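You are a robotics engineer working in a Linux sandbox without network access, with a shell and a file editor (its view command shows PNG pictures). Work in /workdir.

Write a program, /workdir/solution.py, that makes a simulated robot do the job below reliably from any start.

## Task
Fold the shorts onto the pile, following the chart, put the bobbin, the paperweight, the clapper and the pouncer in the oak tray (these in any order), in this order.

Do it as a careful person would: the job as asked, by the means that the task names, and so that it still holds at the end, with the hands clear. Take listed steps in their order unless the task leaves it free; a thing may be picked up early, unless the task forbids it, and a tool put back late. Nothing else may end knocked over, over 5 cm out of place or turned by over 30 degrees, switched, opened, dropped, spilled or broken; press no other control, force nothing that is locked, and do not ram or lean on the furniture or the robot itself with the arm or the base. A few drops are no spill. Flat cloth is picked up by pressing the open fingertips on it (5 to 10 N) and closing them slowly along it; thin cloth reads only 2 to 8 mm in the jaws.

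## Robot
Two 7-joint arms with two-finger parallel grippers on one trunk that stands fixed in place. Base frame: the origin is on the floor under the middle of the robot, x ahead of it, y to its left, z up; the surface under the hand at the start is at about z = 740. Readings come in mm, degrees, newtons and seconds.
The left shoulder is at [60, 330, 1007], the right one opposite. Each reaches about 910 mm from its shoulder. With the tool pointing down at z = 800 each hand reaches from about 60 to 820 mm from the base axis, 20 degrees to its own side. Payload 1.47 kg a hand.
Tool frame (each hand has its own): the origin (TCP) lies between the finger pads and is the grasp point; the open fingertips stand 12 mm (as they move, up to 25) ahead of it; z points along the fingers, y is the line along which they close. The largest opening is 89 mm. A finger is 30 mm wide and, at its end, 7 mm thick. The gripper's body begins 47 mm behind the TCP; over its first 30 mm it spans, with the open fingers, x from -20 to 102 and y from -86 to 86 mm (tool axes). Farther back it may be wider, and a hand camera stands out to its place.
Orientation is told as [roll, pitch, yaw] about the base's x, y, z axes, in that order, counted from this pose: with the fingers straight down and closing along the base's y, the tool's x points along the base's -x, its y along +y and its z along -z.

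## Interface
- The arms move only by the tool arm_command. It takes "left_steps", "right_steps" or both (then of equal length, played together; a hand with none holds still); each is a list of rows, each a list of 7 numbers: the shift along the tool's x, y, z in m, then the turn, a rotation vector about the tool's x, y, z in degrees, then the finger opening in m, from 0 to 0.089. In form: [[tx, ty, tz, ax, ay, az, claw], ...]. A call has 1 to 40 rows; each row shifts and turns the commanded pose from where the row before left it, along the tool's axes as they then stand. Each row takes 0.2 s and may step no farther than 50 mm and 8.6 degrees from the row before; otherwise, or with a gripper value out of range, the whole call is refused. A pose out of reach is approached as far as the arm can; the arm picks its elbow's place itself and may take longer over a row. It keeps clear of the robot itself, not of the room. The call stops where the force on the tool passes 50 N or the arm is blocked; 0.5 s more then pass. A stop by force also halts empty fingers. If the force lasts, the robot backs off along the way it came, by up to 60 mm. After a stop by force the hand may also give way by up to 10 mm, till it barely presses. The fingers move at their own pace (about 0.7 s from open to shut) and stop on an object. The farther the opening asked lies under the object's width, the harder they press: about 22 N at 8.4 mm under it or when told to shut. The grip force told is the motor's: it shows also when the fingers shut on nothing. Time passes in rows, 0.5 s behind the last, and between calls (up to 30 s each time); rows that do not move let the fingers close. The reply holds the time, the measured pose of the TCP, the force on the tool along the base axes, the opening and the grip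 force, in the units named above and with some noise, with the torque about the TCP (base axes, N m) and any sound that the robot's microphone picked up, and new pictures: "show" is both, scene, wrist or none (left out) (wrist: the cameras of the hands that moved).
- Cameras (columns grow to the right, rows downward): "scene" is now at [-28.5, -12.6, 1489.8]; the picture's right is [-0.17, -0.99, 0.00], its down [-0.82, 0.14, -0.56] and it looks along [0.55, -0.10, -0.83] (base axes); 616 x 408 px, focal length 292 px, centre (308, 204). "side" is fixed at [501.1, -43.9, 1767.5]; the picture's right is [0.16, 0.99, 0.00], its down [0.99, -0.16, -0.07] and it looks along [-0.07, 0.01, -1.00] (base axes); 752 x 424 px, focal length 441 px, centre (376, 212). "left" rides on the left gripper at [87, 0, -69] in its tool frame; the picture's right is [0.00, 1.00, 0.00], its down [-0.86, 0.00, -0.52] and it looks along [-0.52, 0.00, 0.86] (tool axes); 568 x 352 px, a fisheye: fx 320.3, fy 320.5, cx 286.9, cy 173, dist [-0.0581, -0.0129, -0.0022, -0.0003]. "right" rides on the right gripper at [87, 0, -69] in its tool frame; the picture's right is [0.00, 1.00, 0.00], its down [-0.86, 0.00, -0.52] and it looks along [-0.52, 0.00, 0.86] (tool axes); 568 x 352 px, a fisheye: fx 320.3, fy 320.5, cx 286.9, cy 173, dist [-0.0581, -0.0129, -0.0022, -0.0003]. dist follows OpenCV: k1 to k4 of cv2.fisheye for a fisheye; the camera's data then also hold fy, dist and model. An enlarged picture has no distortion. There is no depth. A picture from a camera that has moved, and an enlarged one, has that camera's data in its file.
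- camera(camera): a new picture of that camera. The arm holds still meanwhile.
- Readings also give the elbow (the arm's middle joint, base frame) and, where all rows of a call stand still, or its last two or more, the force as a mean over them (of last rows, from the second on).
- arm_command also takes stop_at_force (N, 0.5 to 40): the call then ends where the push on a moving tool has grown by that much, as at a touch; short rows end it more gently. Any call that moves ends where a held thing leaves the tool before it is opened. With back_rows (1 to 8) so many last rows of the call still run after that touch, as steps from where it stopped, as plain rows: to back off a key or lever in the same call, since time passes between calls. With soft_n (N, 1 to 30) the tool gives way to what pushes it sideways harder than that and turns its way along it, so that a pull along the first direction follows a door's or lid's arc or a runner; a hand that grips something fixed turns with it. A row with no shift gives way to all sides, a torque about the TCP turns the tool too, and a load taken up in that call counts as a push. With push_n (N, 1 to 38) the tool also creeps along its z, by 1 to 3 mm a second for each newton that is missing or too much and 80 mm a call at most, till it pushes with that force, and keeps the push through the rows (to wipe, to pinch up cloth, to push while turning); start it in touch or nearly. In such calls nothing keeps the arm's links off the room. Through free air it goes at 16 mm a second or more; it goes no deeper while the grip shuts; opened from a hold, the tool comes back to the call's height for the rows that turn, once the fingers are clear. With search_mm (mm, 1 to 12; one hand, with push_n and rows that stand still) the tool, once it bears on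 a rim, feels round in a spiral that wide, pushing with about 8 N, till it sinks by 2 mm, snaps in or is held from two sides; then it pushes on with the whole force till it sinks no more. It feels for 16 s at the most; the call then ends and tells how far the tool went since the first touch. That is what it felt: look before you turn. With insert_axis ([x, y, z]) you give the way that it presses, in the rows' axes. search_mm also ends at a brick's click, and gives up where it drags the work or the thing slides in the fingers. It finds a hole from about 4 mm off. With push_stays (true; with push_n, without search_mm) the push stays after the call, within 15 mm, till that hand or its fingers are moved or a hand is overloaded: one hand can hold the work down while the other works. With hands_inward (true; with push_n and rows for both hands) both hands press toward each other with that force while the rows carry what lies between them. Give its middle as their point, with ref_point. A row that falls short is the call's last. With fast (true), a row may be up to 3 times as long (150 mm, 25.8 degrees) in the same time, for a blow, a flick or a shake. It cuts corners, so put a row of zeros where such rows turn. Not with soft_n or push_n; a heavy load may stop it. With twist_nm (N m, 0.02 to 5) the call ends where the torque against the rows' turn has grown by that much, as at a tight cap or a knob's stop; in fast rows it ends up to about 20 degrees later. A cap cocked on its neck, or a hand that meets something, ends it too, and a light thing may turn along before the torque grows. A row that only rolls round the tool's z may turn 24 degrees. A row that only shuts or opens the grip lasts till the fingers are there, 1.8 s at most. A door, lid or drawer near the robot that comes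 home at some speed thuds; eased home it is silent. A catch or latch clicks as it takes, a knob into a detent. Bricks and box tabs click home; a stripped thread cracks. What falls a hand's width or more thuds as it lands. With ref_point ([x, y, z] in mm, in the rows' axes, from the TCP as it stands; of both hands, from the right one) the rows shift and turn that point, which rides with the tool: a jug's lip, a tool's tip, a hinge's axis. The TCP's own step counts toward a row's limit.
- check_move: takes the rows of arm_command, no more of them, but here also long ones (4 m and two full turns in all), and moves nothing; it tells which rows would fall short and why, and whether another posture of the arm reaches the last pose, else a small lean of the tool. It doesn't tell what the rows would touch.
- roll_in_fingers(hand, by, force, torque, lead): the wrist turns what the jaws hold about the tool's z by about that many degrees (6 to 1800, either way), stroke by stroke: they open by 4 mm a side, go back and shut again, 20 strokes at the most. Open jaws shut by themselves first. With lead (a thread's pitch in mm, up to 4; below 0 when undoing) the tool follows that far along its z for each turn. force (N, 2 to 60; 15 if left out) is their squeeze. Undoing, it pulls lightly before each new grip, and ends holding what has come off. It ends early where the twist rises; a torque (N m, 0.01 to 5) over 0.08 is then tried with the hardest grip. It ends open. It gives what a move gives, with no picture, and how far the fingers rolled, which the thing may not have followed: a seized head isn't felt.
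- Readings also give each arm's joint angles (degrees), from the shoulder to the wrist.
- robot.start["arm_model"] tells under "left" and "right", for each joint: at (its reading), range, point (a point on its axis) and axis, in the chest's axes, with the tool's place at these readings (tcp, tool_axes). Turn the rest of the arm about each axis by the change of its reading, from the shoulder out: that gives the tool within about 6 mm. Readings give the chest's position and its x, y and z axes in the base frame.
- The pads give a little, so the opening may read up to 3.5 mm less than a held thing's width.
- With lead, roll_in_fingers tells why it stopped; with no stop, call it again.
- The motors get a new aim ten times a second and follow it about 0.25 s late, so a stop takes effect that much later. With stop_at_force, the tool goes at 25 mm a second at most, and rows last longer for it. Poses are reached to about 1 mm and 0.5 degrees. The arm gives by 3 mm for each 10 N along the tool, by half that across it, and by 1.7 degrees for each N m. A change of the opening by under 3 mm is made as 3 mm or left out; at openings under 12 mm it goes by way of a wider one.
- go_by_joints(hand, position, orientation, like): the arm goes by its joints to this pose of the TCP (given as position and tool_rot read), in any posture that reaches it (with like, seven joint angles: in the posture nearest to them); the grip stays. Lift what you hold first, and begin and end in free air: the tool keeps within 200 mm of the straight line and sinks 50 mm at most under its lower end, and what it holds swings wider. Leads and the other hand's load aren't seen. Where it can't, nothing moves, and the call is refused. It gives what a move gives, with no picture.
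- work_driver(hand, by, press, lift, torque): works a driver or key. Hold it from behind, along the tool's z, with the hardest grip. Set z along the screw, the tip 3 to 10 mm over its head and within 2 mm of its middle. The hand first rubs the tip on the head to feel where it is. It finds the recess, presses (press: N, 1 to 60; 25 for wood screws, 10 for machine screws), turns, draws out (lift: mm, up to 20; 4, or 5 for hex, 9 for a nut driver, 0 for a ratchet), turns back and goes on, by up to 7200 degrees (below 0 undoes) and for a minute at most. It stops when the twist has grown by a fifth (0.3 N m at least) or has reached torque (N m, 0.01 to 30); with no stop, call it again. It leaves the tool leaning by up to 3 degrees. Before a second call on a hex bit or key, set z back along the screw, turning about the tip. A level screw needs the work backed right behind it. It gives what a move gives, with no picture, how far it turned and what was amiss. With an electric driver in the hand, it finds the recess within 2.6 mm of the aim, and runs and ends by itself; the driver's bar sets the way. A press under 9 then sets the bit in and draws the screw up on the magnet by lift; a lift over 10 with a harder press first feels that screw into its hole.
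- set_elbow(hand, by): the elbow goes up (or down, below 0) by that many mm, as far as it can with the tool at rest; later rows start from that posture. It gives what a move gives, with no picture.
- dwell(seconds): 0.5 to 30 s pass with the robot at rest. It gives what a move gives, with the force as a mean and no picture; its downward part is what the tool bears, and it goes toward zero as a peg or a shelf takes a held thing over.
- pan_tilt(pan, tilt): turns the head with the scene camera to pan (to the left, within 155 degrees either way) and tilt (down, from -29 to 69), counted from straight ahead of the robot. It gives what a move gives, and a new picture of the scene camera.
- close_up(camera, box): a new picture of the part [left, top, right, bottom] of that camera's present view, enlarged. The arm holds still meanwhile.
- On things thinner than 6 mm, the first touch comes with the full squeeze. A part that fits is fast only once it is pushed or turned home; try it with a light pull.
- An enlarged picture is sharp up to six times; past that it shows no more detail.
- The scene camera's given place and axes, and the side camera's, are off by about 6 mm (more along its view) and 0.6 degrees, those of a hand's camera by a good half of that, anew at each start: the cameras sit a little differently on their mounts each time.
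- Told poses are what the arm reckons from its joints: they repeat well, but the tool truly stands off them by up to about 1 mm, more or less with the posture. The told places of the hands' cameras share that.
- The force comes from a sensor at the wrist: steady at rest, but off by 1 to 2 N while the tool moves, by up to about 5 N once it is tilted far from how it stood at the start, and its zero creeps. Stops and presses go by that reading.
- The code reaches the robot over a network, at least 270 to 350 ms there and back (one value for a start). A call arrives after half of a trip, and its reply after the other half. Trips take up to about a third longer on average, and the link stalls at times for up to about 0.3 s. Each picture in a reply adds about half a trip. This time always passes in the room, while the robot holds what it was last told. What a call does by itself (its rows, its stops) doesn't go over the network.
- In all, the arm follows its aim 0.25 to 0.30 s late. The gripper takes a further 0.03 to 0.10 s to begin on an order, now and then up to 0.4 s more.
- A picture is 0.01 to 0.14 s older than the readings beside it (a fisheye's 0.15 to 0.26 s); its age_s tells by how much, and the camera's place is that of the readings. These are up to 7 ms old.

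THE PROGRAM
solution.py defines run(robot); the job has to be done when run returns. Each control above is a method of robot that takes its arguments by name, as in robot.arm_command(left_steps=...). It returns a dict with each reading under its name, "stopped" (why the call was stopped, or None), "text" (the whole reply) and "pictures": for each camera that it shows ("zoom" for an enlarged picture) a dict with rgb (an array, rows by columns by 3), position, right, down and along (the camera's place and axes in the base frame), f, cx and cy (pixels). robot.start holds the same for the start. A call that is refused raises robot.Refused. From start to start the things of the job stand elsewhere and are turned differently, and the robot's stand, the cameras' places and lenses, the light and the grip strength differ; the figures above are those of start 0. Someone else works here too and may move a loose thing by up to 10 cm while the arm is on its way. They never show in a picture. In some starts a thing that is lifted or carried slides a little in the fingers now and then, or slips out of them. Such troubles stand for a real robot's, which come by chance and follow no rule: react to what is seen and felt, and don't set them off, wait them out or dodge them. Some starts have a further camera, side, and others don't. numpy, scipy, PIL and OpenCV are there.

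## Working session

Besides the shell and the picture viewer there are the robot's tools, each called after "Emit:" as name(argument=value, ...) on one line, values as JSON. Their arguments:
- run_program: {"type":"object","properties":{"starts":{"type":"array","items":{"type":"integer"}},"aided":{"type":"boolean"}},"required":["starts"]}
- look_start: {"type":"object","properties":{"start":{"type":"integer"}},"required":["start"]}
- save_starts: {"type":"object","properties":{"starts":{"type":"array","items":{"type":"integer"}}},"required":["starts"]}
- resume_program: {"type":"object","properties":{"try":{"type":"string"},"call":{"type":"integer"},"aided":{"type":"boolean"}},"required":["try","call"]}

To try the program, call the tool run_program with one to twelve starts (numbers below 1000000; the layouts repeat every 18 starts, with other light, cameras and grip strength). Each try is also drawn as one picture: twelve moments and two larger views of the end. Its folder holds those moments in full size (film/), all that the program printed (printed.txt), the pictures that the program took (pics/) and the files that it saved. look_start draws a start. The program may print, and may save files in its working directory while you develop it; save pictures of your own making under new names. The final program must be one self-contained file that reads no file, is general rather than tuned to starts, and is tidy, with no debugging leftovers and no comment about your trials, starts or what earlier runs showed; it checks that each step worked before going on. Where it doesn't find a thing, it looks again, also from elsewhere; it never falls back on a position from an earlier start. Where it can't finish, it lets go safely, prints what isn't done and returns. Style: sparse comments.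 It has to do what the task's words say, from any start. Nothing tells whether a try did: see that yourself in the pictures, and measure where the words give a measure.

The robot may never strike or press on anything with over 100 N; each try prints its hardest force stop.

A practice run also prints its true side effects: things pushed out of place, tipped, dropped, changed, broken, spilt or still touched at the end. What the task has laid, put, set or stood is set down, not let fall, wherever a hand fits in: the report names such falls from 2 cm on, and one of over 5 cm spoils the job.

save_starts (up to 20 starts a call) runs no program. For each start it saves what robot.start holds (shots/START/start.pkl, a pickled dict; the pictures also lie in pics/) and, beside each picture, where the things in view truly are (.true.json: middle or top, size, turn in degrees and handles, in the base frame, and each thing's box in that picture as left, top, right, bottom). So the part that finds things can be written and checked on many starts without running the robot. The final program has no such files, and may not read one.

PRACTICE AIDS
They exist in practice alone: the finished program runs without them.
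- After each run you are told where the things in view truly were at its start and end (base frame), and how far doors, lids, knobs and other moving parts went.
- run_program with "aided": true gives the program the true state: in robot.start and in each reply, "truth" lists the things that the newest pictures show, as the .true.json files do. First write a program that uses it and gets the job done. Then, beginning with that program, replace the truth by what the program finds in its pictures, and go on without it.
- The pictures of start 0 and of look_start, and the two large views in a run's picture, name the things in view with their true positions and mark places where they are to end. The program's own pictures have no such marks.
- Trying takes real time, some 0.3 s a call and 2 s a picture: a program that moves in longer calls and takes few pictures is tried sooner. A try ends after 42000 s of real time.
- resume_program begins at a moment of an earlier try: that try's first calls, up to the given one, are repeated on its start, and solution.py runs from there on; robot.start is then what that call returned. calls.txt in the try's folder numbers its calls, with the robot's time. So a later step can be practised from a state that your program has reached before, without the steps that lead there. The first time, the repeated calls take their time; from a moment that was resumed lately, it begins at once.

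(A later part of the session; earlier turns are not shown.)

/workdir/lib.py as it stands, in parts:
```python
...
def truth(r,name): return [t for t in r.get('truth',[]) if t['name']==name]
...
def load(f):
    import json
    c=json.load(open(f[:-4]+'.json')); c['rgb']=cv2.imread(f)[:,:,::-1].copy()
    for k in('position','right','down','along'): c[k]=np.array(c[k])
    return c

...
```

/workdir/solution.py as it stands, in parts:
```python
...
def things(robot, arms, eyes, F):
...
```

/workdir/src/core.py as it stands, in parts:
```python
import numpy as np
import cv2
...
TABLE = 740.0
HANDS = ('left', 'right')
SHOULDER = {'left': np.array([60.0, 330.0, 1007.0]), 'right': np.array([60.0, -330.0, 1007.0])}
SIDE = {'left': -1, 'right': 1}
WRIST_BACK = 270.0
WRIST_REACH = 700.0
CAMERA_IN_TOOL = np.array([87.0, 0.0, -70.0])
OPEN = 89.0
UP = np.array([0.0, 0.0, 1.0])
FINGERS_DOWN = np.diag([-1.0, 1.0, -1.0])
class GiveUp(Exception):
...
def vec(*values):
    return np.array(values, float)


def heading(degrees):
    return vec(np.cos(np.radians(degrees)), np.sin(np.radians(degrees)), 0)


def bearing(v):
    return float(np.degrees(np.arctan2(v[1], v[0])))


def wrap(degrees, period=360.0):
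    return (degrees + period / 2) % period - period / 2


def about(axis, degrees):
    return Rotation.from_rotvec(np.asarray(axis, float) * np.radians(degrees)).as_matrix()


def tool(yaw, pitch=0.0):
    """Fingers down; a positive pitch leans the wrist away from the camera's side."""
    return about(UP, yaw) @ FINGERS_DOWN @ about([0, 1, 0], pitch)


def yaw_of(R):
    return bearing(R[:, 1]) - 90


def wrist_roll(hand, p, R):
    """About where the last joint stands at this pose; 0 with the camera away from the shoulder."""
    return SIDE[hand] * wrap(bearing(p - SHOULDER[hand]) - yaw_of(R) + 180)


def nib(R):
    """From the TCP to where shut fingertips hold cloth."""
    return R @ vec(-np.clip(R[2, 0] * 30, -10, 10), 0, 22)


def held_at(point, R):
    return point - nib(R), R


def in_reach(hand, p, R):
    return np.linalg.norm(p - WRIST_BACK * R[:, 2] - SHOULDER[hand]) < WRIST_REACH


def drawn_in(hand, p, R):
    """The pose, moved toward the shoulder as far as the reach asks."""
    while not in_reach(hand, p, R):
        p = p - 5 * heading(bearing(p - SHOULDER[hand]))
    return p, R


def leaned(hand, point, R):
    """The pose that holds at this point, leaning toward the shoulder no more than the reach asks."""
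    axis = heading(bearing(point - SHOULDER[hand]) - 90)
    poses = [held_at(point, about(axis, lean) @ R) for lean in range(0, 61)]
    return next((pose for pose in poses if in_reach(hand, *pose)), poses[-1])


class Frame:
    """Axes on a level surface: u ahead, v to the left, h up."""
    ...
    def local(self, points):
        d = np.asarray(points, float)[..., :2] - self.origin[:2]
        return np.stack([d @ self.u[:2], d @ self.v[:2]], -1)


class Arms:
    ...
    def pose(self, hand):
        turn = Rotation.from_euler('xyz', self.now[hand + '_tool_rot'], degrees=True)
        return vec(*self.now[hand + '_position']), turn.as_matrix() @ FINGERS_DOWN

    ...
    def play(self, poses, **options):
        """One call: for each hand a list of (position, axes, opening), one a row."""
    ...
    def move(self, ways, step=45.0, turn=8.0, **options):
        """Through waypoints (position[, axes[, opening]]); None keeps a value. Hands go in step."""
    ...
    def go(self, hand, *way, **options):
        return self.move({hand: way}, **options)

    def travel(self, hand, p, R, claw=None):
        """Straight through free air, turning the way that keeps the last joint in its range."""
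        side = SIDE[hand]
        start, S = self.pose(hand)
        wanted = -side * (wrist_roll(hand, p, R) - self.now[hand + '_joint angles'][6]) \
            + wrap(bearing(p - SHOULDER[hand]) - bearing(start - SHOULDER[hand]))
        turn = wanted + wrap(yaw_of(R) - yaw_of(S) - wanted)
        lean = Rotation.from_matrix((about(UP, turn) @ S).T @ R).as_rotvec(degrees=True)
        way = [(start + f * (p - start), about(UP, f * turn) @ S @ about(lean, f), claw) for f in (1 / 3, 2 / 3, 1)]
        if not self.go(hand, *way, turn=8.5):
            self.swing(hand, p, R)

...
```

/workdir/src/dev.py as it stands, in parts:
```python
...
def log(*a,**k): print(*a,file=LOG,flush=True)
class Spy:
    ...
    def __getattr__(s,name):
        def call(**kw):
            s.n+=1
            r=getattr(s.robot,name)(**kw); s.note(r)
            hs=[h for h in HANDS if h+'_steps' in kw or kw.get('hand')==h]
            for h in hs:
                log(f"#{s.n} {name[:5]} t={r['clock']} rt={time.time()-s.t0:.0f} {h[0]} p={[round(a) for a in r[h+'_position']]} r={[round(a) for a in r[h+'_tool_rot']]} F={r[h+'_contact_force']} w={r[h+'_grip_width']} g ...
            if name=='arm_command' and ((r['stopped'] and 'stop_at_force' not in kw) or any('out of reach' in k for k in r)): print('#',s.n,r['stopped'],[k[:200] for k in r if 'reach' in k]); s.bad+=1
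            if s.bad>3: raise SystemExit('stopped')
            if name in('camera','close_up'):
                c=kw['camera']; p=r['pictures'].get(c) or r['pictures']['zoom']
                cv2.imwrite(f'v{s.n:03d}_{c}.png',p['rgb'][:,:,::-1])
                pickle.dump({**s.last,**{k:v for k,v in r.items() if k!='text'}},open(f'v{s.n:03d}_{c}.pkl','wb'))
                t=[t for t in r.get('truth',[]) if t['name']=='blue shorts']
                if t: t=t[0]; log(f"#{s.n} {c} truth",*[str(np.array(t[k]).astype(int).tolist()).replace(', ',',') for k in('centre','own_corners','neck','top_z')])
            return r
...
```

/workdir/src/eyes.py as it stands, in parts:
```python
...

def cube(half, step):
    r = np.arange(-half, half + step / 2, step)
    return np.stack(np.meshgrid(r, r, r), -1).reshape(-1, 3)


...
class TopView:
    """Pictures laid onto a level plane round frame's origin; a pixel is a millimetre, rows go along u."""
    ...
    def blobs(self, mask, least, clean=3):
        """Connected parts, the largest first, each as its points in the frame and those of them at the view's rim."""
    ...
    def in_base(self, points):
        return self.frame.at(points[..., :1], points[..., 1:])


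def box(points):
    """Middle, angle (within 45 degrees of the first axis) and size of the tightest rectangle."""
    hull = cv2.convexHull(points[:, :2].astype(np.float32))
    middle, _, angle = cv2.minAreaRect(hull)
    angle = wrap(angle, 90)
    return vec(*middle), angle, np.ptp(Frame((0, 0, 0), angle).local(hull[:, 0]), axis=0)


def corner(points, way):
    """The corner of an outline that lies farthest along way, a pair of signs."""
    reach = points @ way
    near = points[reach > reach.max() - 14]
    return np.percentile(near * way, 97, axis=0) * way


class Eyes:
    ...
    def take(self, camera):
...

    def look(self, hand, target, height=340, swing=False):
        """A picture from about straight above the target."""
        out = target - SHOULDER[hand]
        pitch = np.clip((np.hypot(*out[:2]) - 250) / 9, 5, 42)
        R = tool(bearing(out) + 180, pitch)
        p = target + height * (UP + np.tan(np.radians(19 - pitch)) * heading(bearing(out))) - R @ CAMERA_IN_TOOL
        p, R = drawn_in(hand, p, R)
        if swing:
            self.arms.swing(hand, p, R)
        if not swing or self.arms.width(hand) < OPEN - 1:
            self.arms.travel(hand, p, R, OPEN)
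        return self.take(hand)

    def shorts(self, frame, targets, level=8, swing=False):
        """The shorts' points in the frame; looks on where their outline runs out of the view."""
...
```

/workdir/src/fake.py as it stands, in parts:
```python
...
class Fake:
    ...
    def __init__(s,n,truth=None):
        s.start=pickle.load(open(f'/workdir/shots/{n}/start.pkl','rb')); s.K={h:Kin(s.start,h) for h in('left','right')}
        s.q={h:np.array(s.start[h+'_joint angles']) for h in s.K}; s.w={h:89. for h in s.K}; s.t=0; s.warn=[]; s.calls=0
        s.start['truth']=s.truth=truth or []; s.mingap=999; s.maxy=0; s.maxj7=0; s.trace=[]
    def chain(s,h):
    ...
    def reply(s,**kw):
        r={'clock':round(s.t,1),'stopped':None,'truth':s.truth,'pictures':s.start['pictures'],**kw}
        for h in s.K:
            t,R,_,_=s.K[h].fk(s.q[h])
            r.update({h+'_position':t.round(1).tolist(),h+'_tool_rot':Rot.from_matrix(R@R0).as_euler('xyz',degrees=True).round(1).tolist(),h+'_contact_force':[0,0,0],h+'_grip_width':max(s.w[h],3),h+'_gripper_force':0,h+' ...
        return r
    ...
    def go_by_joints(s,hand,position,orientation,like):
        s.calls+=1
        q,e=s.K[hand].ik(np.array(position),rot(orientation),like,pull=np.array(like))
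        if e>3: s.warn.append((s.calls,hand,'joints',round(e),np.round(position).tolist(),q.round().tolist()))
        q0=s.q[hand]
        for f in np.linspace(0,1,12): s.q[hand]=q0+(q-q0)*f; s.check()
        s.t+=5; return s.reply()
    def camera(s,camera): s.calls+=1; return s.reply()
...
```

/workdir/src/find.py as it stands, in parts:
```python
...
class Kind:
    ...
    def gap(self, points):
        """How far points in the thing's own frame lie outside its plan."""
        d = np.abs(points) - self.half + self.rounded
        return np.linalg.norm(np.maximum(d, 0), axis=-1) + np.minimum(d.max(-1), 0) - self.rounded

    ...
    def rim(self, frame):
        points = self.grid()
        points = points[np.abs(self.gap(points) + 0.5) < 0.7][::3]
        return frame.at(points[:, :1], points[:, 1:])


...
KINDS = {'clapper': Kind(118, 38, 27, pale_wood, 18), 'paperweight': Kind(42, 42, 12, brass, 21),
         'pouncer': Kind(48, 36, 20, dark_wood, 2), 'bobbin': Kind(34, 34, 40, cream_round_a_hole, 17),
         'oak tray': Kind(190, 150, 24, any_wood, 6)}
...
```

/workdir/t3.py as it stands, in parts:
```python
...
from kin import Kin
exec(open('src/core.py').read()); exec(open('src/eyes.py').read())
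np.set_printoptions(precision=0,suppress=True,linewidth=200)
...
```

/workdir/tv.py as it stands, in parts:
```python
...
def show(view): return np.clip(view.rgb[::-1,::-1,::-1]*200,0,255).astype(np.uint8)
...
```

```bash
cd /workdir; cp -r src src_old; python3 - <<'E'
import re
s=open('src/core.py').read()
s=s.replace('''WRIST_BACK = 270.0
WRIST_REACH = 700.0
''','''UPPER_ARM, FOREARM, WRIST_REACH = 298.0, 351.0, 628.0
''')
a=s.index('def wrist_roll'); b=s.index('def nib')
s=s[:a]+'''def wrist_roll(hand, p, R):
    """About where the last joint stands at this pose; 0 with the camera away from the shoulder."""
    return SIDE[hand] * wrap(bearing(p - SHOULDER[hand]) - yaw_of(R) + 180)


def wrist(hand, p, R):
    """From the shoulder to the wrist's bend."""
    out = p - 240 * R[:, 2] - SHOULDER[hand]
    aside = out - (out @ R[:, 2]) * R[:, 2]
    return out - 80 * aside / np.linalg.norm(aside)


def posture(hand, p, R, elbow_out):
    """Rough joint angles for a pose, with the elbow up."""
    def apex(a, b, across):
        return np.degrees(np.arccos(np.clip((a * a + b * b - across * across) / (2 * a * b), -1, 1)))
    out = wrist(hand, p, R)
    far, azimuth = np.linalg.norm(out), bearing(p - SHOULDER[hand])
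    lift = 80 - np.degrees(np.arcsin(out[2] / far)) - apex(far, UPPER_ARM, FOREARM)
    bend = 202 - apex(UPPER_ARM, FOREARM, far)
    lean = np.degrees(np.arcsin(R[:, 2] @ heading(azimuth)))
    inward = SIDE[hand] * azimuth
    # An elbow behind the left shoulder must not swing out into the room.
    twist = 0.7 * inward if hand == 'left' and lift < 0 else 0.0
    return [float(a) for a in (inward - twist - elbow_out / 2, lift, twist + elbow_out, bend, -elbow_out / 2,
                               180 - lift - bend - lean, wrist_roll(hand, p, R))]


'''+s[b:]
s=s.replace("np.linalg.norm(p - WRIST_BACK * R[:, 2] - SHOULDER[hand]) < WRIST_REACH","np.linalg.norm(wrist(hand, p, R)) < WRIST_REACH")
s=s.replace('''for lean in range(0, 61)]
    return next((pose for pose in poses if in_reach(hand, *pose)), poses[-1])''','''for lean in range(0, 51)]
    return drawn_in(hand, *next((pose for pose in poses if in_reach(hand, *pose)), poses[-1]))''')
a=s.index('    def travel(')
s=s[:a]+'''    def rise(self, hand, height, claw=None):
        """Up to this height over the table, if the hand is lower."""
        p, R = self.pose(hand)
        self.go(hand, (*drawn_in(hand, vec(*p[:2], max(p[2], TABLE + height)), R), claw))

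    def travel(self, hand, p, R, claw=None):
        """Straight through free air, turning the way that keeps the last joint in its range."""
        start, S = self.pose(hand)
        wanted = -SIDE[hand] * (wrist_roll(hand, p, R) - self.now[hand + '_joint angles'][6]) \\
            + wrap(bearing(p - SHOULDER[hand]) - bearing(start - SHOULDER[hand]))
        turn = wanted + wrap(yaw_of(R) - yaw_of(S) - wanted)
        lean = Rotation.from_matrix((about(UP, turn) @ S).T @ R).as_rotvec(degrees=True)
        way = [(start + f * (p - start), about(UP, f * turn) @ S @ about(lean, f), claw) for f in (1 / 3, 2 / 3, 1)]
        return self.go(hand, *way, turn=8.5)

    def swing(self, hand, p, R, claw=None, elbow_out=0.0):
        """By the joints, into the plain elbow-up posture."""
        if claw is not None and abs(claw - self.width(hand)) > 1:
            self.play({hand: [(*self.pose(hand), claw)]})
        turn = Rotation.from_matrix(R @ FINGERS_DOWN).as_euler('xyz', degrees=True)
        for _ in range(3):
            try:
                self.now = self.robot.go_by_joints(hand=hand, position=p.tolist(), orientation=turn.tolist(),
                                                   like=posture(hand, p, R, elbow_out))
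                if not self.now['stopped']:
                    return
            except self.robot.Refused:
                if self.travel(hand, p, R):
                    return
        raise GiveUp(f'the {hand} arm cannot get through')

    def park(self, hand):
        self.rise(hand, 160)
        self.swing(hand, SHOULDER[hand] + (380, 30 * SIDE[hand], 0), tool(180), OPEN)

    def holds(self, hand):
        return self.claw[hand] == 0 and self.width(hand) > 1.5

    def release(self):
        """Sets down whatever a hand holds and takes the hands clear."""
        for hand in HANDS:
            if self.holds(hand):
                self.go(hand, (vec(*self.pose(hand)[0][:2], TABLE + 26),), stop_at_force=4)
                self.play({hand: [(*self.pose(hand), max(self.width(hand) + 12, 40))] * 3})
            self.rise(hand, 160)
'''
open('src/core.py','w').write(s)

s=open('src/eyes.py').read()
a=s.index('    def look(')
s=s[:a]+'''    def look(self, hand, target, height=330):
        """A picture from about straight above the target."""
        out = target - SHOULDER[hand]
        pitch = np.clip((np.hypot(*out[:2]) - 250) / 9, 5, 22)
        R = tool(bearing(out) + 180, pitch)
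        p = target + height * (UP + np.tan(np.radians(19 - pitch)) * heading(bearing(out))) - R @ CAMERA_IN_TOOL
        self.arms.swing(hand, *drawn_in(hand, p, R), OPEN)
        return self.take(hand)
'''
open('src/eyes.py','w').write(s)
E
cat > src/cloth.py <<'E'


CREASE = 161.0  # from the hems to the second fold
BITE = 42.0     # how much of the folded edge is taken up to carry the shorts
PILE_HEIGHT = 31.0
HANG, DRAG, TILT, ASIDE, PUSH, PACE = 190.0, 80.0, 38.0, 10.0, 6.0, 30.0


def blue_outline(pictures, frame, level=8):
    """The shorts' points in the frame and those where the view cuts them off."""
    view = TopView(pictures, frame, 520, level)
    return next(iter(view.blobs(view.warm < -0.27, 8000)), (None, None))


def grey_pile(pictures, near):
    """The pile's frame (u toward its waistband, origin on its top) and whether all of it is in view."""
    view = TopView(pictures, Frame(vec(*near[:2], TABLE), 0), 420, 25)
    grey = (view.light < 0.66) & (np.abs(view.warm) < 0.25)
    for points, cut in view.blobs(grey, 20000, clean=15):
        middle, angle, size = box(points)
        if size.min() < 150 or size.max() > 330 or len(points) < 0.65 * size.prod():
            continue
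        # The corner on the waistband's right is the empty one; that side is thin and shows short.
        turn = min(angle + np.arange(4) * 90, key=lambda a: (Frame(middle, a).local(points) @ (1, -1)).max())
        frame = Frame(view.in_base(middle) + PILE_HEIGHT * UP, wrap(turn))
        return Frame(frame.at(0, -3), frame.angle + 1.5), not len(cut) and size.min() > 195
    return None, False


def touch_height(R, opening):
    """The TCP's height when the fingertips meet the table."""
    return TABLE - R[2, 2] * (26.5 - 14 * (opening / OPEN) ** 3) + abs(R[2, 0]) * 15


class Folder:
    """Folds the shorts. Their frame has its origin between the hems and u toward the waistband."""

    def __init__(self, arms, eyes):
        self.arms, self.eyes = arms, eyes
        self.frame = self.pile = self.hem = self.waist = self.length = None

    def outline(self, frame, targets, level=8):
        """The shorts' points in the frame; looks on where their outline runs out of the view."""
        pictures = [self.eyes.look('right', frame.at(*target)) for target in targets]
        elsewhere = [vec(x, y, TABLE) for y in (-200, -450, 0) for x in (400, 620)]
        for _ in range(6):
            points, cut = blue_outline(pictures, frame, level)
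            if points is not None and not len(cut):
                break
            pictures.append(self.eyes.look('right', elsewhere.pop(0) if points is None else frame.at(*cut[len(cut) // 2])))
        if points is None:
            raise GiveUp('the shorts are not in sight')
        return points

    def find_pile(self):
        elsewhere = [vec(x, y, TABLE) for y in (-600, -420, -750) for x in (480, 680)]
        pile = self.pile or grey_pile([self.eyes.take('scene')], elsewhere[0])[0]
        pictures = []
        for _ in range(8):
            target = pile.origin if pile and len(pictures) % 3 < 2 else elsewhere.pop(0)
            pictures.append(self.eyes.look('right', target, 360 + 20 * len(pictures) % 60))
            pile, whole = grey_pile(pictures, target)
            if whole:
                self.pile = pile
                return
            if not elsewhere:
                break
        raise GiveUp('the pile is not in sight')

    def measure(self):
        rough = Frame(vec(330, -220, TABLE), 0)
        points = blue_outline([self.eyes.take('scene')], rough)[0]
        if points is not None:
            rough = Frame(rough.at(points[:, 0].min(), (points[:, 1].min() + points[:, 1].max()) / 2), 0)
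        points = self.outline(rough, [(280, 0), (70, 0)])
        hem_l, hem_r, waist_l, waist_r = (corner(points, way) for way in ((-1, 1), (-1, -1), (1, 1), (1, -1)))
        self.frame = Frame(rough.at(*(hem_l + hem_r) / 2), bearing(hem_l - hem_r + waist_l - waist_r) - 90)
        self.hem, self.waist, self.length = (np.linalg.norm(d) / 2 for d in (
            hem_l - hem_r, waist_l - waist_r, waist_l + waist_r - hem_l - hem_r))
        return self.frame.local(rough.at(points[:, :1], points[:, 1:]))

    def pinch(self, grips, opening, toe=0.0, floor=0.0, push=6.0):
        """grips: hand -> (place of the inner finger, way to the cloth's edge, axes). Gives the points held, if any."""
        arms, ways = self.arms, {}
        for hand, (point, outward, R) in grips.items():
            R = about(np.cross(UP, outward), toe) @ R
            p = point + outward * opening / 2 - nib(R)
            p[2] = touch_height(R, opening) + np.sin(np.radians(toe)) * opening / 2 + floor
            ways[hand] = [(p + 45 * UP, R, opening), (p + 14 * UP,), (p + 4 * UP,), (p + UP,)]
        if arms.move(ways):
            # The inner finger stays put while the outer one scoops the edge in.
            widths = [opening, *np.linspace(opening, 14, int(opening / 8) + 1), 0, 0]
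            arms.play({hand: [(arms.pose(hand)[0] - outward * (opening - w) / 2, arms.pose(hand)[1], w) for w in widths]
                       for hand, (_, outward, _) in grips.items()}, push_n=push)
            if all(map(arms.holds, grips)):
                return {hand: arms.pose(hand)[0] + nib(arms.pose(hand)[1]) for hand in grips}
        self.let_go({hand: outward for hand, (_, outward, _) in grips.items()})
        return None

    def let_go(self, outward):
        ways = {}
        for hand, out in outward.items():
            p = self.arms.pose(hand)[0]
            ways[hand] = [(p + 2 * UP, None, 40), (p + 5 * UP,), (p + 8 * UP,), (p + 18 * UP + 4 * out,), (p + 45 * UP + 8 * out,)]
        self.arms.move(ways)

    def slide_leg(self, hem_corner, shift):
        arms, R = self.arms, tool(self.frame.angle + 90)
        p = hem_corner + 50 * self.frame.u + 65 * self.frame.v
        p[2] = touch_height(R, 56)
        arms.swing('right', p + 130 * UP, R, 56)
        arms.go('right', (p + 27 * UP,), (p + 7 * UP,), (p + UP,))
        arms.play({'right': [(*arms.pose('right'), 56)] * 2}, push_n=3)
        p = arms.pose('right')[0] + shift
        arms.go('right', (p,), (p + 10 * UP,), (p + 55 * UP,), (p + 120 * UP,), step=28)

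    def leg_on_leg(self, hem_corner, waist_corner):
        arms, F = self.arms, self.frame
        pitch = next((a for a in range(30) if in_reach('left', hem_corner + 20 * F.u + 30 * UP, tool(F.angle + 155, a))), 30)
        L = tool(F.angle + 155, pitch)
        R = tool(min(F.angle - 15, bearing(waist_corner - SHOULDER['right']) - 12), -10)
        arms.swing('right', waist_corner - 40 * F.u + 10 * F.v + 125 * UP, R, elbow_out=55)
        arms.swing('left', hem_corner + 35 * F.u + 190 * F.v + 130 * UP, L)
        arms.go('left', (hem_corner + 25 * F.u + 70 * F.v + 90 * UP,))
        held = self.pinch({'left': (hem_corner + 26 * F.u + 22 * F.v, L[:, 1], L),
                           'right': (waist_corner - 18 * F.u + 22 * F.v, -F.v, R)}, 46)
        if held:
            a, b = self.hem - 22, self.waist - 22
            first = max(-b + 13, F.local(held['left'])[1] + 10)
            # Across, height, yaw, pitch and roll of the hand at the hem; across and height of the one at the waist.
            left = [(first, a - b + 17, 160, 0.9 * pitch, 8), (max(-22, first + 15), a - 18, 172, 0.6 * pitch, 28),
                    (max(32, first + 45), a - 16, 185, 0.5 * pitch, 30), (b, a - b + 17, 195, 10, 15),
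                    (a - 18, 40, 200, 10, 3), (a + 12, 15, 200, 10, 0)]
            right = [(-b + 10, 18), (-22, b - 17), (30, b - 17), (b - 8, 28), (b + 3, 20), (b + 6, 17)]
            self.fold({'left': [held_at(held['left'] + 25 * UP, L)]
                       + [held_at(F.at(14, v, h), about(F.u, -roll) @ tool(F.angle + yaw, lean)) for v, h, yaw, lean, roll in left],
                       'right': [held_at(held['right'] + 6 * UP, R)]
                       + [held_at(F.at(self.length - 15, v, h), R) for v, h in right]}, 35)
            self.let_go({'left': F.v, 'right': F.v})
        arms.move({'left': [(arms.pose('left')[0] + 15 * F.u + 10 * F.v + 65 * UP,)],
                   'right': [(arms.pose('right')[0] - 90 * F.u - 40 * F.v + 70 * UP,)]})
        arms.swing('left', F.at(130, self.hem + 160, 170), tool(F.angle - 90))

    def fold(self, ways, step):
        """Takes both hands along a fold's arc. Where cloth gets away early, they go back to where they began."""
        arms = self.arms
        begun = {hand: arms.pose(hand) for hand in ways}
        if arms.move(ways, step=step):
            return True
        count = len(ways['left'])
        at = min(range(count), key=lambda i: np.linalg.norm(ways['left'][i][0] - arms.pose('left')[0]))
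        if at >= count // 2:
            arms.move({hand: way[at:] for hand, way in ways.items()}, step=step)
            return True
        arms.move({hand: way[at::-1] + [(begun[hand][0] + 5 * UP, begun[hand][1])] for hand, way in ways.items()}, step=step)
        return False

    def hems_up(self, points):
        arms, F = self.arms, self.frame
        axes = {'left': tool(F.angle - 90), 'right': tool(F.angle + 90)}
        arms.swing('left', F.at(60, self.hem + 20, 150), axes['left'], 62)
        arms.swing('right', F.at(20, 30, 140), axes['right'], 62)
        grips = {hand: (F.at(points[np.abs(points[:, 1] - v) < 15, 0].min() + 43, v), -F.u, axes[hand])
                 for hand, v in (('left', self.hem - 40), ('right', 51))}
        held = self.pinch(grips, 62, toe=4)
        if held:
            end = 2 * CREASE - 28

            def ways(*path):
                return {hand: [(*leaned(hand, F.at(u, F.local(point)[1], h), axes[hand]), claw) for u, h, claw in path]
                        for hand, point in held.items()}
            if self.fold(ways((50, 18, 0), (90, 62, 0), (CREASE - 7, CREASE - 37, 0), (CREASE + 25, CREASE - 35, 0),
                              (end - 47, 72, 0), (end - 14, 42, 0), (end, 34, 0)), 30):
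                arms.move(ways((end, 35, 44), (end + 1, 37, 44), (end + 4, 38, 44), (end + 25, 42, 44),
                               (end + 40, 55, 44), (end + 40, 95, 44), (end, 150, 44)))
            else:
                self.let_go({'left': -F.u, 'right': -F.u})
        arms.rise('right', 160)
        arms.park('left')

    def onto_pile(self, F, points, turn_over):
        """Lifts the folded shorts by the fold and lays them out on the pile, far end first."""
        arms, P = self.arms, self.pile
        v = points[:, 1].mean() - 3 * (1 if turn_over else -1)
        grip = F.at(points[np.abs(points[:, 1] - v) < 15, 0].min() + BITE + 5, v)
        yaw, end_yaw = F.angle + (270 if turn_over else 90), P.angle + 90
        R = tool(yaw)
        arms.swing('right', grip - (BITE + 25) / 2 * F.u + 130 * UP, R)
        held = self.pinch({'right': (grip, -F.u, R)}, BITE + 25, floor=F.origin[2] - TABLE, push=PUSH)
        if not held:
            arms.rise('right', 160)
            return
        point, goal = held['right'], P.at(BITE - 121, ASIDE)

        def over(ahead, h, tilt):
            return leaned('right', goal + ahead * P.u + h * UP, about(P.v, -tilt) @ tool(end_yaw))
        run = HANG + DRAG
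        way = [leaned('right', point + ahead * F.u + vec(-near, 0, h), R)
               for ahead, h, near in ((5, 25, 0), (30, 100, 5), (45, HANG - 10, 20), (30, HANG + 55, 45))]
        start = over(run, HANG + 45, 0)
        if turn_over:
            halfway = (point + start[0]) / 2 * (0.9, 1, 0) + (TABLE + HANG + 75) * UP
            way.append(leaned('right', halfway, tool((yaw + end_yaw) / 2)))
        laying = [over(run, HANG - 5, 0), over(run - 45, HANG - 30, TILT / 4), over(run / 2, HANG / 2, 0.7 * TILT),
                  over(35, 36, TILT), over(0, 20, TILT)]
        if not (arms.go('right', *way, start, step=PACE, turn=7) and arms.go('right', *laying, step=30)):
            arms.release()
            return
        p, R = arms.pose('right')
        p = p + 8 * UP
        arms.go('right', (p, None, 34), (p + UP,), (p + 2 * UP,), (p + 4 * UP - 12 * P.u,), (p + 12 * UP - 35 * P.u,),
                (p + 40 * UP - 55 * P.u,), (p + 110 * UP - 55 * P.u,))

    def fold_leg(self):
        points, F = self.measure(), self.frame
        for _ in range(5):
            hem_corner, waist_corner = (F.at(*corner(points, way)) for way in ((-1, -1), (1, -1)))
            # The left hand has to reach the right hem, so that leg is first slid inward.
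            short = np.interp(hem_corner[0], (250, 300, 350), (-305, -360, -392)) - hem_corner[1]
            if short > 30 or F.local(hem_corner)[1] < 40 - self.hem:
                ahead = np.interp(hem_corner[0], (250, 350), (22, 8))
                self.slide_leg(hem_corner, max(short, 100 - self.hem - F.local(hem_corner)[1]) * F.v + ahead * F.u)
                points = self.outline(F, [(280, -30), (60, -10)])
                continue
            self.leg_on_leg(hem_corner, waist_corner)
            points = self.outline(F, [(270, 110), (80, 120)])
            if points[:, 1].min() > -40:
                return points
        raise GiveUp('one leg does not lie on the other')

    def fold_hems(self, points):
        for _ in range(3):
            self.hems_up(points)
            points = self.outline(self.frame, [(240, 115)], 15)
            if points[:, 0].min() > CREASE - 45:
                return points
        raise GiveUp('the hems are not folded up')

    def stack(self, points):
        F, turn_over = self.frame, True
        for _ in range(3):
            self.find_pile()
            self.onto_pile(F, points, turn_over)
            laid = self.outline(self.pile, [(0, 0)])
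            if np.abs(laid.mean(0)).max() < 130:
                return laid
            points = self.outline(F, [(240, 115)], 15)
        raise GiveUp('the shorts are not on the pile')

    def fold_onto_pile(self):
        self.find_pile()
        self.stack(self.fold_hems(self.fold_leg()))
E
cat > src/things.py <<'E'


TRAY = 'oak tray'
TRAY_FLOOR, TRAY_INSIDE = 4.0, vec(91, 71)
GRIPS = {'clapper': (38, 8), 'paperweight': (42, 4), 'pouncer': (36, 5), 'bobbin': (38, 10)}  # width, fingertips' height
# Places in the tray, with its length along the reach and across it.
SPOTS = ({'clapper': (0, -33), 'paperweight': (0, 31), 'pouncer': (54, 31), 'bobbin': (-56, 31)},
         {'clapper': (0, -52), 'paperweight': (0, 6), 'pouncer': (33, 54), 'bobbin': (-39, 52)})
LOOKOUTS = [[vec(x, y, TABLE) for x, y in spots] for spots in (
    ((330, 260), (525, 205), (730, 150)), ((300, 80), (480, -30), (660, -60)), ((340, 420), (560, 420)))]
PLAIN, FAINT = 0.7, 0.55
HOVER, LOW, CARRY = 125.0, 48.0, 60.0


def box_gap(points, half):
    d = np.abs(points) - half
    return np.linalg.norm(np.maximum(d, 0), axis=-1) + np.minimum(d.max(-1), 0)


def grip_pose(point, yaw, pitch, tips):
    R = tool(yaw, pitch)
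    p = point - 12 * R[:, 2]
    p[2] = touch_height(R, 40) + tips
    return p, R


class Tidier:
    """Puts the things in the tray with the left hand."""

    def __init__(self, arms, eyes):
        self.arms, self.eyes = arms, eyes
        self.places, self.put = {}, set()

    def survey(self, names):
        """Looks over more and more of the table till all these are plainly seen."""
        pictures = []
        for targets in LOOKOUTS:
            pictures += [self.eyes.look('left', target, 350) for target in targets]
            found = {name: locate(pictures, name, vec(540, 180), 380) for name in names}
            if min(score for _, score, _ in found.values()) > PLAIN:
                break
        for name, (frame, score, _) in found.items():
            if score < FAINT:
                raise GiveUp(f'the {name} is not in sight')
            self.places[name] = frame

    def spot(self, name, pictures, half):
        """Finds a thing again near its last place; tells how far it is from there, or None."""
        last = self.places[name]
        frame, score, _ = locate(pictures, name, last.origin, half)
        if score < FAINT:
            return None
        self.places[name] = frame
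        turned = 0 if KINDS[name].round else np.radians(abs(wrap(frame.angle - last.angle, 180)))
        return np.linalg.norm((frame.origin - last.origin)[:2]) + turned * KINDS[name].half[0] / 2

    def in_tray(self, name):
        return box_gap(self.places[TRAY].local(self.places[name].origin), TRAY_INSIDE) < -10

    def check_tray(self):
        """Finds the tray again, and strikes off what was put in it but is not there."""
        pictures = []
        for height in (310, 350, 330, 370):
            pictures.append(self.eyes.look('left', self.places[TRAY].origin, height))
            moved = self.spot(TRAY, pictures[-1:], 230)
            if moved is None:
                self.survey([TRAY])
            elif moved < 25:
                break
        for name in sorted(self.put):
            if self.spot(name, pictures[-1:], 130) is None:
                self.survey([name])
            if not self.in_tray(name):
                self.put.remove(name)

    def rims(self, names):
        return np.concatenate([KINDS[name].rim(self.places[name]) for name in names] + [np.zeros((1, 3))])

    def best_grip(self, name):
        """The yaw that leaves the open fingers the most room, and that room."""
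        place, kind = self.places[name], KINDS[name]
        natural = bearing(place.origin - SHOULDER['left']) + 180
        yaws = natural + (np.arange(-90, 91, 10) if kind.round else wrap(vec(place.angle) - natural, 180))
        others = self.rims(other for other in self.places if other != name)

        def room(yaw):
            beside = np.abs(Frame(place.origin, yaw).local(others)) - (0, GRIPS[name][0] / 2 + 10)
            return min(box_gap(beside, (15, 10)).min(), 20) - abs(yaw - natural) / 50
        yaw = max(yaws, key=room)
        return yaw, room(yaw)

    def free_spot(self, name):
        """Where the thing is to lie: its planned place or, if that is taken, the nearest with room for the fingers."""
        tray, kind = self.places[TRAY], KINDS[name]
        away = bearing(tray.origin - SHOULDER['left'])
        T = Frame(tray.origin, away + wrap(tray.angle - away, 90))
        across = int(abs(wrap(tray.angle - T.angle, 180)) > 45)
        inside, fingers = np.roll(TRAY_INSIDE, across), vec(15, GRIPS[name][0] / 2 + 12.5)
        spots = SPOTS[across][name] + cube(150, 3, 2)
        spots = spots[(np.abs(spots) < inside - 15).all(1)]
        d = T.local(self.rims(other for other in GRIPS if other != name)) - spots[:, None]
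        room = np.minimum(np.minimum(kind.gap(d), box_gap(d, fingers)).min(1),
                          (inside - np.abs(spots) - np.maximum(kind.half, fingers)).min(1))
        best = (np.minimum(room, 5) - np.linalg.norm(spots - SPOTS[across][name], axis=1) / 100).argmax()
        return Frame(T.at(*spots[best]), T.angle + 180)

    def take_up(self, name, goal):
        """Grips and lifts the thing, leaning the hand as the goal's reach will ask. Gives the pose of the grip."""
        arms, (width, tips) = self.arms, GRIPS[name]

        def plan():
            yaw, room = self.best_grip(name)
            ends = (self.places[name].origin, yaw, tips + HOVER), (goal.origin, goal.angle, tips + HOVER)
            pitch = next((a for a in range(40) if all(in_reach('left', *grip_pose(at, y, a, h)) for at, y, h in ends)), 40)
            return *grip_pose(self.places[name].origin, yaw, pitch, tips), pitch, width + np.clip(24 + 2 * room, 12, 24)
        for _ in range(6):
            p, R, _, _ = plan()
            arms.rise('left', 150)
            arms.swing('left', p + HOVER * UP, R, OPEN)
            moved = self.spot(name, [self.eyes.take('left')], 170)
            if moved is None:
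                self.survey([name])
            if moved is None or moved > 20:
                continue
            p, R, pitch, opening = plan()
            arms.go('left', (p + LOW * UP, R))
            seen_from_above = self.places[name]
            moved = self.spot(name, [self.eyes.take('left')], 110)
            if moved is None or moved > 14:
                continue
            self.places[name] = seen_from_above
            arms.go('left', (p + (LOW - 2) * UP, R, opening))
            if not arms.go('left', (p,), stop_at_force=8):
                continue
            arms.play({'left': [(*arms.pose('left'), w) for w in (width + 10, width, 0, 0)]})
            if abs(arms.width('left') - width) < 7:
                arms.go('left', (p + 20 * UP,), (p + (CARRY + TRAY_FLOOR) * UP,), step=25)
                return p, R, pitch
            arms.play({'left': [(*arms.pose('left'), max(opening, arms.width('left') + 10))] * 3})
        raise GiveUp(f'the {name} cannot be gripped')

    def set_down(self, p, R):
        """Lowers what the hand holds to this pose and lets go, unless it is lost or meets something on the way."""
        arms = self.arms
        if arms.holds('left') and not arms.travel('left', p + CARRY * UP, R) and arms.holds('left'):
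            arms.swing('left', p + HOVER * UP, R)
        if not arms.holds('left'):
            return False
        arms.go('left', (p + 30 * UP,), stop_at_force=6) and arms.go('left', (p - 7 * UP,), step=4, stop_at_force=4)
        q, width = arms.pose('left')[0], arms.width('left')
        if q[2] > p[2] + 16 or not arms.holds('left'):
            arms.go('left', (p + CARRY * UP,))
            return False
        arms.go('left', (q, None, width + 11), (q,), (q + 25 * UP,), (q + CARRY * UP,))
        return True

    def put_in_tray(self):
        arms = self.arms
        self.survey([TRAY, *GRIPS])
        for _ in range(12):
            self.check_tray()
            left = [name for name in GRIPS if name not in self.put]
            if not left:
                return
            name = max(left, key=lambda thing: min(self.best_grip(thing)[1], 3))
            goal = self.free_spot(name)
            p, R, pitch = self.take_up(name, goal)
            if self.set_down(*grip_pose(goal.origin, goal.angle, pitch, GRIPS[name][1] + TRAY_FLOOR)):
                self.places[name] = goal
                self.put.add(name)
            elif not arms.holds('left'):
                self.places[name] = Frame(vec(*arms.pose('left')[0][:2], TABLE), yaw_of(arms.pose('left')[1]))
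            elif not self.set_down(p, R):
                arms.release()
            arms.rise('left', 150)
        raise GiveUp('the things do not stay in the tray')


def run(robot):
    arms = Arms(robot)
    eyes = Eyes(arms)
    tidier = Tidier(arms, eyes)
    folded = False
    try:
        arms.park('left')
        Folder(arms, eyes).fold_onto_pile()
        folded = True
        arms.park('right')
        tidier.put_in_tray()
        arms.park('left')
    except (GiveUp, robot.Refused) as trouble:
        with contextlib.suppress(robot.Refused):
            arms.release()
        undone = [] if folded else ['folding the shorts onto the pile']
        undone += [f'putting the {name} in the tray' for name in GRIPS if name not in tidier.put]
        print(f'Stopped, because {trouble}. Not done: {", ".join(undone) or "parking the arm"}.')
E
sed -i 's/^import numpy as np/import contextlib\n\nimport numpy as np/' src/core.py
python3 - <<'E'
s=open('/workdir/src/eyes.py').read()
s=s.replace('''def cube(half, step):
    r = np.arange(-half, half + step / 2, step)
    return np.stack(np.meshgrid(r, r, r), -1).reshape(-1, 3)''','''def cube(half, step, axes=3):
    r = np.arange(-half, half + step / 2, step)
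    return np.stack(np.meshgrid(*[r] * axes), -1).reshape(-1, axes)''')
open('/workdir/src/eyes.py','w').write(s)
E
cat > src/wrap.py <<'E'

_run=run; _locate=locate
VAR={}
def run(robot):
    import os
    n=globals().get('n',None) if 'Fake' in globals() else int(os.getcwd().split('start')[-1])
    globals().update(VAR.get(n,{})); log('VAR',VAR.get(n))
    spy=Spy(robot)
    def locate(pictures,name,near,half):
        F,s,seen=_locate(pictures,name,near,half); t=spy.truth.get(name)
        log('  locate',name,F.origin[:2],f'a={F.angle:.0f} s={s:.2f} seen={seen:.2f}',*(['err',F.origin[:2]-t['centre'][:2],round(wrap(F.angle-t['yaw']-90*(name=='pouncer'),180))] if t else []))
        return F,s,seen
    globals()['locate']=locate
    def logged(cls,name,show):
        f=getattr(cls,'_'+name,None) or getattr(cls,name); setattr(cls,'_'+name,f)
        def g(self,*a,**k):
            r=f(self,*a,**k); log('  >',name,*show(self,a,r)); return r
        setattr(cls,name,g)
    logged(Folder,'outline',lambda s,a,r:(r.min(0),r.max(0),r.mean(0),len(r),np.array([corner(r,w) for w in((-1,1),(-1,-1),(1,1),(1,-1))]).astype(int).tolist(),round(box(r)[1],1)))
    logged(Folder,'find_pile',lambda s,a,r:(s.pile.origin,round(s.pile.angle,1),[spy.truth.get('folded grey shorts1',{}).get(k) for k in('centre','yaw')]))
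    logged(Folder,'measure',lambda s,a,r:(s.frame.origin,np.array([s.frame.angle,s.hem,s.waist,s.length])))
    logged(Folder,'stack',lambda s,a,r:(r.min(0),r.max(0)))
    logged(Tidier,'free_spot',lambda s,a,r:(a[0],s.places[TRAY].local(r.origin)))
    logged(Tidier,'set_down',lambda s,a,r:(r,))
    _run(spy); log('END')
E
sed -i 's/if s.bad>3: raise/if s.bad>8: raise/' src/dev.py
cat > mk.sh <<'E'
#!/bin/bash
# mk.sh [dev [variants file]]
cd /workdir; cat src/core.py src/eyes.py src/find.py src/cloth.py src/things.py > final.py
if [ "$1" = dev ]; then cat final.py src/dev.py src/wrap.py $2 > solution.py; else cp final.py solution.py; fi
E
chmod +x mk.sh; ./mk.sh dev; python3 -m pyflakes final.py 2>&1 | head; wc -l final.py; head -c 600 shots/0/all.json
```

```text
python3.13: No module named pyflakes
884 final.py
{"blue shorts": {"name": "blue shorts", "centre": [484.0, -200.0, 743.0], "corners": [[303.0, 40.0, 748.0], [303.0, -440.0, 748.0], [667.0, -348.0, 748.0], [666.0, -55.0, 752.0]], "top_z": 759.0, "own_corners": [[303.0, 40.0, 748.0], [303.0, -440.0, 748.0], [667.0, -348.0, 748.0], [666.0, -55.0, 752.0]], "lies_open": 1.0, "neck": [667.0, -200.0, 742.0]}, "bobbin": {"name": "bobbin", "centre": [323.0, 106.0, 760.0], "size": [38.0, 38.0, 40.0], "yaw": 94.0, "tilt": 0, "foot_top_z": [740.0, 780.0]}, "hem tray": {"name": "hem tray", "top": [582.0, 120.0, 744.0], "size": [182.0, 142.0], "yaw": -99.
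```

```bash
cd /workdir; sed -i "s/h+'_grip_width':max(s.w\[h\],3)/h+'_grip_width':max(s.w[h],s.minw)/; s/s.mingap=999;/s.minw=3; s.mingap=999;/" src/fake.py
cat > tf.py <<'E'
import sys,json,io,contextlib
sys.path.insert(0,'src')
from fake import Fake
exec(open('solution.py').read())
PILES=[(497,-600,-10),(470,-638,15),(594,-663,3),(412,-650,-10),(700,-655,-31),(535,-540,3),(495,-490,9),(615,-646,-3),(588,-604,0),(630,-648,26),(414,-648,1),(552,-644,-4),(580,-538,-15),(455,-545,1),(616,-630,4),(455,-715,-14),(552,-620,0),(712,-628,1)]
cv2.imwrite=lambda *a:None; pickle.dump=lambda *a:None
def poly(P):
    m=np.zeros((900,900),np.uint8); cv2.fillPoly(m,[np.int32(P)[:,::-1]+450],1); return np.argwhere(m)-450.
half=[(0,28),(0,240),(125,227),(145,212),(250,195),(329,147),(364,147),(364,0),(140,0)]
def after(cls,name,fn,before=None):
    f=getattr(cls,name)
    def g(self,*a):
        if before: before(self,*a)
        r=f(self,*a); fn(self,*a); return r
    setattr(cls,name,g)
after(Folder,'slide_leg',lambda s,h,d:state.update(slide=state['slide']+d[1],fw=d[0]))
after(Folder,'leg_on_leg',lambda *a:state.update(s='f1'))
after(Folder,'hems_up',lambda *a:state.update(s='f2'))
after(Folder,'onto_pile',lambda *a:state.update(s='laid'))
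after(Tidier,'take_up',lambda s,name,goal:T[name].update(centre=list(goal.origin),yaw=goal.angle+90*(name=='pouncer')),lambda s,name,goal:setattr(f,'minw',GRIPS[name][0]))
for n in [int(a) for a in sys.argv[1:]] or range(18):
    T=json.load(open(f'shots/{n}/all.json')); c=np.array(T['blue shorts']['own_corners']); S=Frame(vec(c[0,0],(c[0,1]+c[1,1])/2,740),0)
    T.setdefault('oak tray',{'name':'oak tray','centre':[765,100,752],'size':[190,150,25],'yaw':-100})
    for k,d in(('clapper',(400,330)),('bobbin',(330,200)),('pouncer',(450,200)),('paperweight',(520,300))): T.setdefault(k,{'name':k,'centre':[*d,750],'yaw':0})
    state={'s':'flat','slide':0}; PF=Frame(vec(*PILES[n][:2],771),PILES[n][2])
    def blue_outline(pics,frame,level=0):
        if state['s']=='laid': return frame.local(PF.at(*poly([(-110,-110),(-110,115),(110,115),(110,-30)]).T[...,None])),[]
        h=np.array(half,float); r=h[::-1]*[1,-1]
        if state['slide']: r[-2]+=(-12+state['fw'],state['slide']); r[-4:-2]+=(-10,state['slide']*.5); r[1]-=(18,0)
        P={'flat':np.r_[h,r],'f1':h,'f2':[(170,10),(170,220),(270,240),(364,147),(364,10)]}[state['s']]
        return frame.local(S.at(*poly(P).T[...,None])),[]
    def grey_pile(p,near): return PF,True
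    def _locate(p,name,near,half): return Frame(vec(*T[name]['centre'][:2],740),T[name]['yaw']+90*(name=='pouncer')),0.9,1
    Eyes.take=lambda s,c:s.arms.robot.camera(camera=c)
    f=Fake(n,[t for t in T.values() if 'centre' in t and t['name']!='blue shorts']); buf=io.StringIO()
    try:
        with contextlib.redirect_stdout(buf): run(f)
    except SystemExit: pass
    print(n,S.origin[:2],'t',round(f.t),'calls',f.calls,'gap',round(f.mingap),f.gapcall,'y',round(f.maxy),f.ycall,'J7',round(f.maxj7),f.warn,buf.getvalue()[-200:],flush=True)
E
time python3 tf.py
```

```text
0 [ 303. -200.] t 306 calls 140 gap 149 39 y 371 28 J7 162 [] 
1 [ 253. -250.] t 304 calls 140 gap 149 39 y 369 29 J7 174 [] 
2 [ 403. -250.] t 305 calls 140 gap 143 26 y 353 63 J7 155 [] 
3 [ 253. -250.] t 306 calls 140 gap 149 39 y 369 29 J7 174 [] 
4 [ 403. -250.] t 308 calls 141 gap 143 26 y 353 64 J7 152 [] 
5 [ 253. -200.] t 305 calls 140 gap 149 39 y 394 28 J7 168 [] 
6 [ 303. -100.] t 305 calls 140 gap 149 39 y 402 89 J7 157 [] 
7 [ 403. -250.] t 306 calls 140 gap 143 26 y 354 63 J7 151 [] 
8 [ 353. -250.] t 304 calls 140 gap 149 39 y 353 63 J7 149 [] 
9 [ 403. -250.] t 304 calls 140 gap 143 26 y 353 63 J7 149 [] 
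10 [ 253. -250.] t 305 calls 140 gap 149 39 y 380 123 J7 174 [] 
11 [ 353. -250.] t 305 calls 140 gap 149 39 y 353 63 J7 157 [] 
12 [ 303. -150.] t 305 calls 140 gap 149 39 y 383 28 J7 154 [] 
13 [ 253. -150.] t 306 calls 140 gap 149 39 y 410 28 J7 157 [] 
14 [ 353. -250.] t 304 calls 140 gap 149 39 y 354 63 J7 154 [] 
15 [ 303. -300.] t 306 calls 140 gap 149 39 y 353 63 J7 167 [] 
16 [ 303. -250.] t 306 calls 140 gap 149 39 y 354 63 J7 155 [] 
17 [ 403. -250.] t 306 calls 140 gap 143 26 y 354 63 J7 154 [] 
real	0m40.410s
user	0m39.717s
sys	0m0.771s
```

```bash
cd /workdir; python3 tf.py 1; sed -n '/leg_on\|#2[5-9] \|#3[0-9] \|#4[0-5] /p' log.txt | grep -v truth | cut -c1-150; grep -h "^#3[4-9] " runs/014_start1/log.txt | grep -v truth| cut -c1-160
```

```text
1 [ 253. -250.] t 304 calls 140 gap 149 39 y 369 29 J7 174 [] 
#25 arm_c t=61.1 rt=0 l p=[285,-317,766] r=[0,0,155] F=[0,0,0] w=3 g=0 q=[70,57,1,63,-1,59,46] ey=0  
#25 arm_c t=61.1 rt=0 r p=[600,-375,768] r=[0,-10,-19] F=[0,0,0] w=3 g=0 q=[-34,30,30,119,-36,28,-138] ey=0  
#26 arm_c t=65.8 rt=0 l p=[268,-20,778] r=[0,10,-160] F=[0,0,0] w=3 g=0 q=[64,9,-2,142,-20,28,99] ey=0  
#26 arm_c t=65.8 rt=0 r p=[603,-119,780] r=[0,-10,-19] F=[0,0,0] w=3 g=0 q=[-7,37,33,106,-41,40,-110] ey=0  
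#27 arm_c t=67.7 rt=0 l p=[268,-12,823] r=[0,10,-160] F=[0,0,0] w=40.0 g=0 q=[64,0,-1,143,-17,35,95] ey=0  
#27 arm_c t=67.7 rt=0 r p=[603,-112,825] r=[0,-10,-19] F=[0,0,0] w=40.0 g=0 q=[-8,32,36,105,-37,45,-112] ey=0  
#28 arm_c t=69.2 rt=1 l p=[283,-2,888] r=[0,10,-160] F=[0,0,0] w=40.0 g=0 q=[63,-7,-2,140,-14,46,90] ey=0  
#28 arm_c t=69.2 rt=1 r p=[513,-151,895] r=[0,-10,-19] F=[0,0,0] w=40.0 g=0 q=[-24,5,49,127,-16,42,-125] ey=0  
#29 go_by t=74.2 rt=1 l p=[383,150,910] r=[0,0,-90] F=[0,0,0] w=40.0 g=0 q=[10,-15,18,142,6,52,114] ey=0  
#30 arm_c t=75.3 rt=1 r p=[513,-151,895] r=[0,-10,-19] F=[0,0,0] w=89.0 g=0 q=[-24,5,49,127,-16,42,-125] ey=0  
#31 go_by t=80.3 rt=1 r p=[457,-167,972] r=[0,22,-158] F=[0,0,0] w=89.0 g=0 q=[22,-22,0,145,0,34,0] ey=0  
#33 go_by t=85.3 rt=1 r p=[316,-142,986] r=[0,10,-144] F=[0,0,0] w=89.0 g=0 q=[36,-39,0,150,0,59,0] ey=0  
#35 arm_c t=86.4 rt=1 l p=[383,150,910] r=[0,0,-90] F=[0,0,0] w=62.0 g=0 q=[10,-15,18,142,6,52,114] ey=0  
#36 go_by t=91.4 rt=1 l p=[313,10,890] r=[0,0,-90] F=[0,0,0] w=62.0 g=0 q=[16,-6,35,136,5,49,137] ey=0  
#37 arm_c t=92.5 rt=1 r p=[316,-142,986] r=[0,10,-144] F=[0,0,0] w=62.0 g=0 q=[36,-39,0,150,0,59,0] ey=0  
#38 go_by t=97.5 rt=1 r p=[273,-220,880] r=[0,0,90] F=[0,0,0] w=62.0 g=0 q=[27,-43,0,167,0,55,117] ey=0  
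#39 arm_c t=99.6 rt=1 l p=[264,-50,765] r=[4,0,-90] F=[0,0,0] w=62.0 g=0 q=[27,17,33,137,-27,28,174] ey=0  
#39 arm_c t=99.6 rt=1 r p=[263,-199,765] r=[-4,0,90] F=[0,0,0] w=62.0 g=0 q=[27,-17,7,177,0,16,125] ey=0  
#40 arm_c t=102.7 rt=1 l p=[294,-50,765] r=[4,0,-90] F=[0,0,0] w=3 g=0 q=[25,19,32,134,-28,29,170] ey=0  
#40 arm_c t=102.7 rt=1 r p=[294,-199,765] r=[-4,0,90] F=[0,0,0] w=3 g=0 q=[24,-11,5,172,-2,15,122] ey=0  
#41 arm_c t=106.4 rt=1 l p=[547,-50,796] r=[0,0,-90] F=[0,0,0] w=3 g=0 q=[16,43,28,88,-23,53,141] ey=0  
#41 arm_c t=106.4 rt=1 r p=[547,-199,796] r=[0,0,90] F=[0,0,0] w=3 g=0 q=[19,21,-4,120,2,38,103] ey=0  
#42 arm_c t=108.9 rt=1 l p=[547,-50,912] r=[0,0,-90] F=[0,0,0] w=44.0 g=0 q=[15,35,31,82,-18,67,138] ey=0  
#42 arm_c t=108.9 rt=1 r p=[547,-199,912] r=[0,0,90] F=[0,0,0] w=44.0 g=0 q=[20,9,-5,114,1,55,104] ey=0  
#43 arm_c t=110.0 rt=1 r p=[547,-199,912] r=[0,0,90] F=[0,0,0] w=44.0 g=0 q=[20,9,-5,114,1,55,104] ey=0  
#44 arm_c t=111.1 rt=1 l p=[547,-50,912] r=[0,0,-90] F=[0,0,0] w=44.0 g=0 q=[15,35,31,82,-18,67,138] ey=0  
#45 arm_c t=112.2 rt=1 l p=[547,-50,912] r=[0,0,-90] F=[0,0,0] w=89.0 g=0 q=[15,35,31,82,-18,67,138] ey=0  
#34 arm_c t=75.5 rt=447 r p=[272,-220,870] r=[0,0,90] F=[0.0,0.1,0.1] w=63.7 g=0.1 q=[-17,-56,46,165,41,67,84] ey=-226  
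#35 arm_c t=79.1 rt=472 l p=[264,-52,766] r=[4,0,-90] F=[-0.4,-0.2,0.2] w=62.1 g=0.1 q=[32,16,28,137,-24,27,172] ey=240  
#35 arm_c t=79.1 rt=472 r p=[265,-199,765] r=[-4,0,90] F=[0.0,0.1,-0.5] w=63.7 g=0.0 q=[9,-19,35,176,27,18,107] ey=-309  
#36 arm_c t=82.7 rt=605 l p=[295,-54,769] r=[4,-1,-90] F=[-2.6,-2.1,5.7] w=8.0 g=12.5 q=[30,18,27,134,-23,28,167] ey=240  
#36 arm_c t=82.7 rt=605 r p=[296,-198,768] r=[-4,-1,90] F=[-1.7,2.7,5.4] w=7.0 g=18.6 q=[1,-14,35,171,21,16,106] ey=-300  
#37 arm_c t=86.3 rt=737 l p=[508,-52,793] r=[0,0,-90] F=[-0.6,-3.0,0.2] w=8.0 g=12.1 q=[20,37,23,97,-19,49,142] ey=235  
#37 arm_c t=86.3 rt=737 r p=[508,-197,792] r=[0,0,90] F=[0.1,3.5,-0.1] w=6.7 g=17.9 q=[-9,18,26,128,-13,36,116] ey=-330  
#38 arm_c t=89.0 rt=779 l p=[518,-53,912] r=[0,0,-90] F=[-0.2,0.0,0.4] w=44.2 g=0.1 q=[20,29,25,89,-13,64,138] ey=245  
#38 arm_c t=89.0 rt=779 r p=[518,-198,912] r=[0,0,90] F=[0.5,0.4,0.1] w=44.2 g=0.0 q=[-11,5,28,120,-3,54,108] ey=-320  
#39 go_by t=92.6 rt=787 l p=[450,300,980] r=[0,0,180] F=[-0.1,0.1,0.3] w=44.2 g=0.0 q=[3,-15,1,130,0,64,4] ey=330  
```

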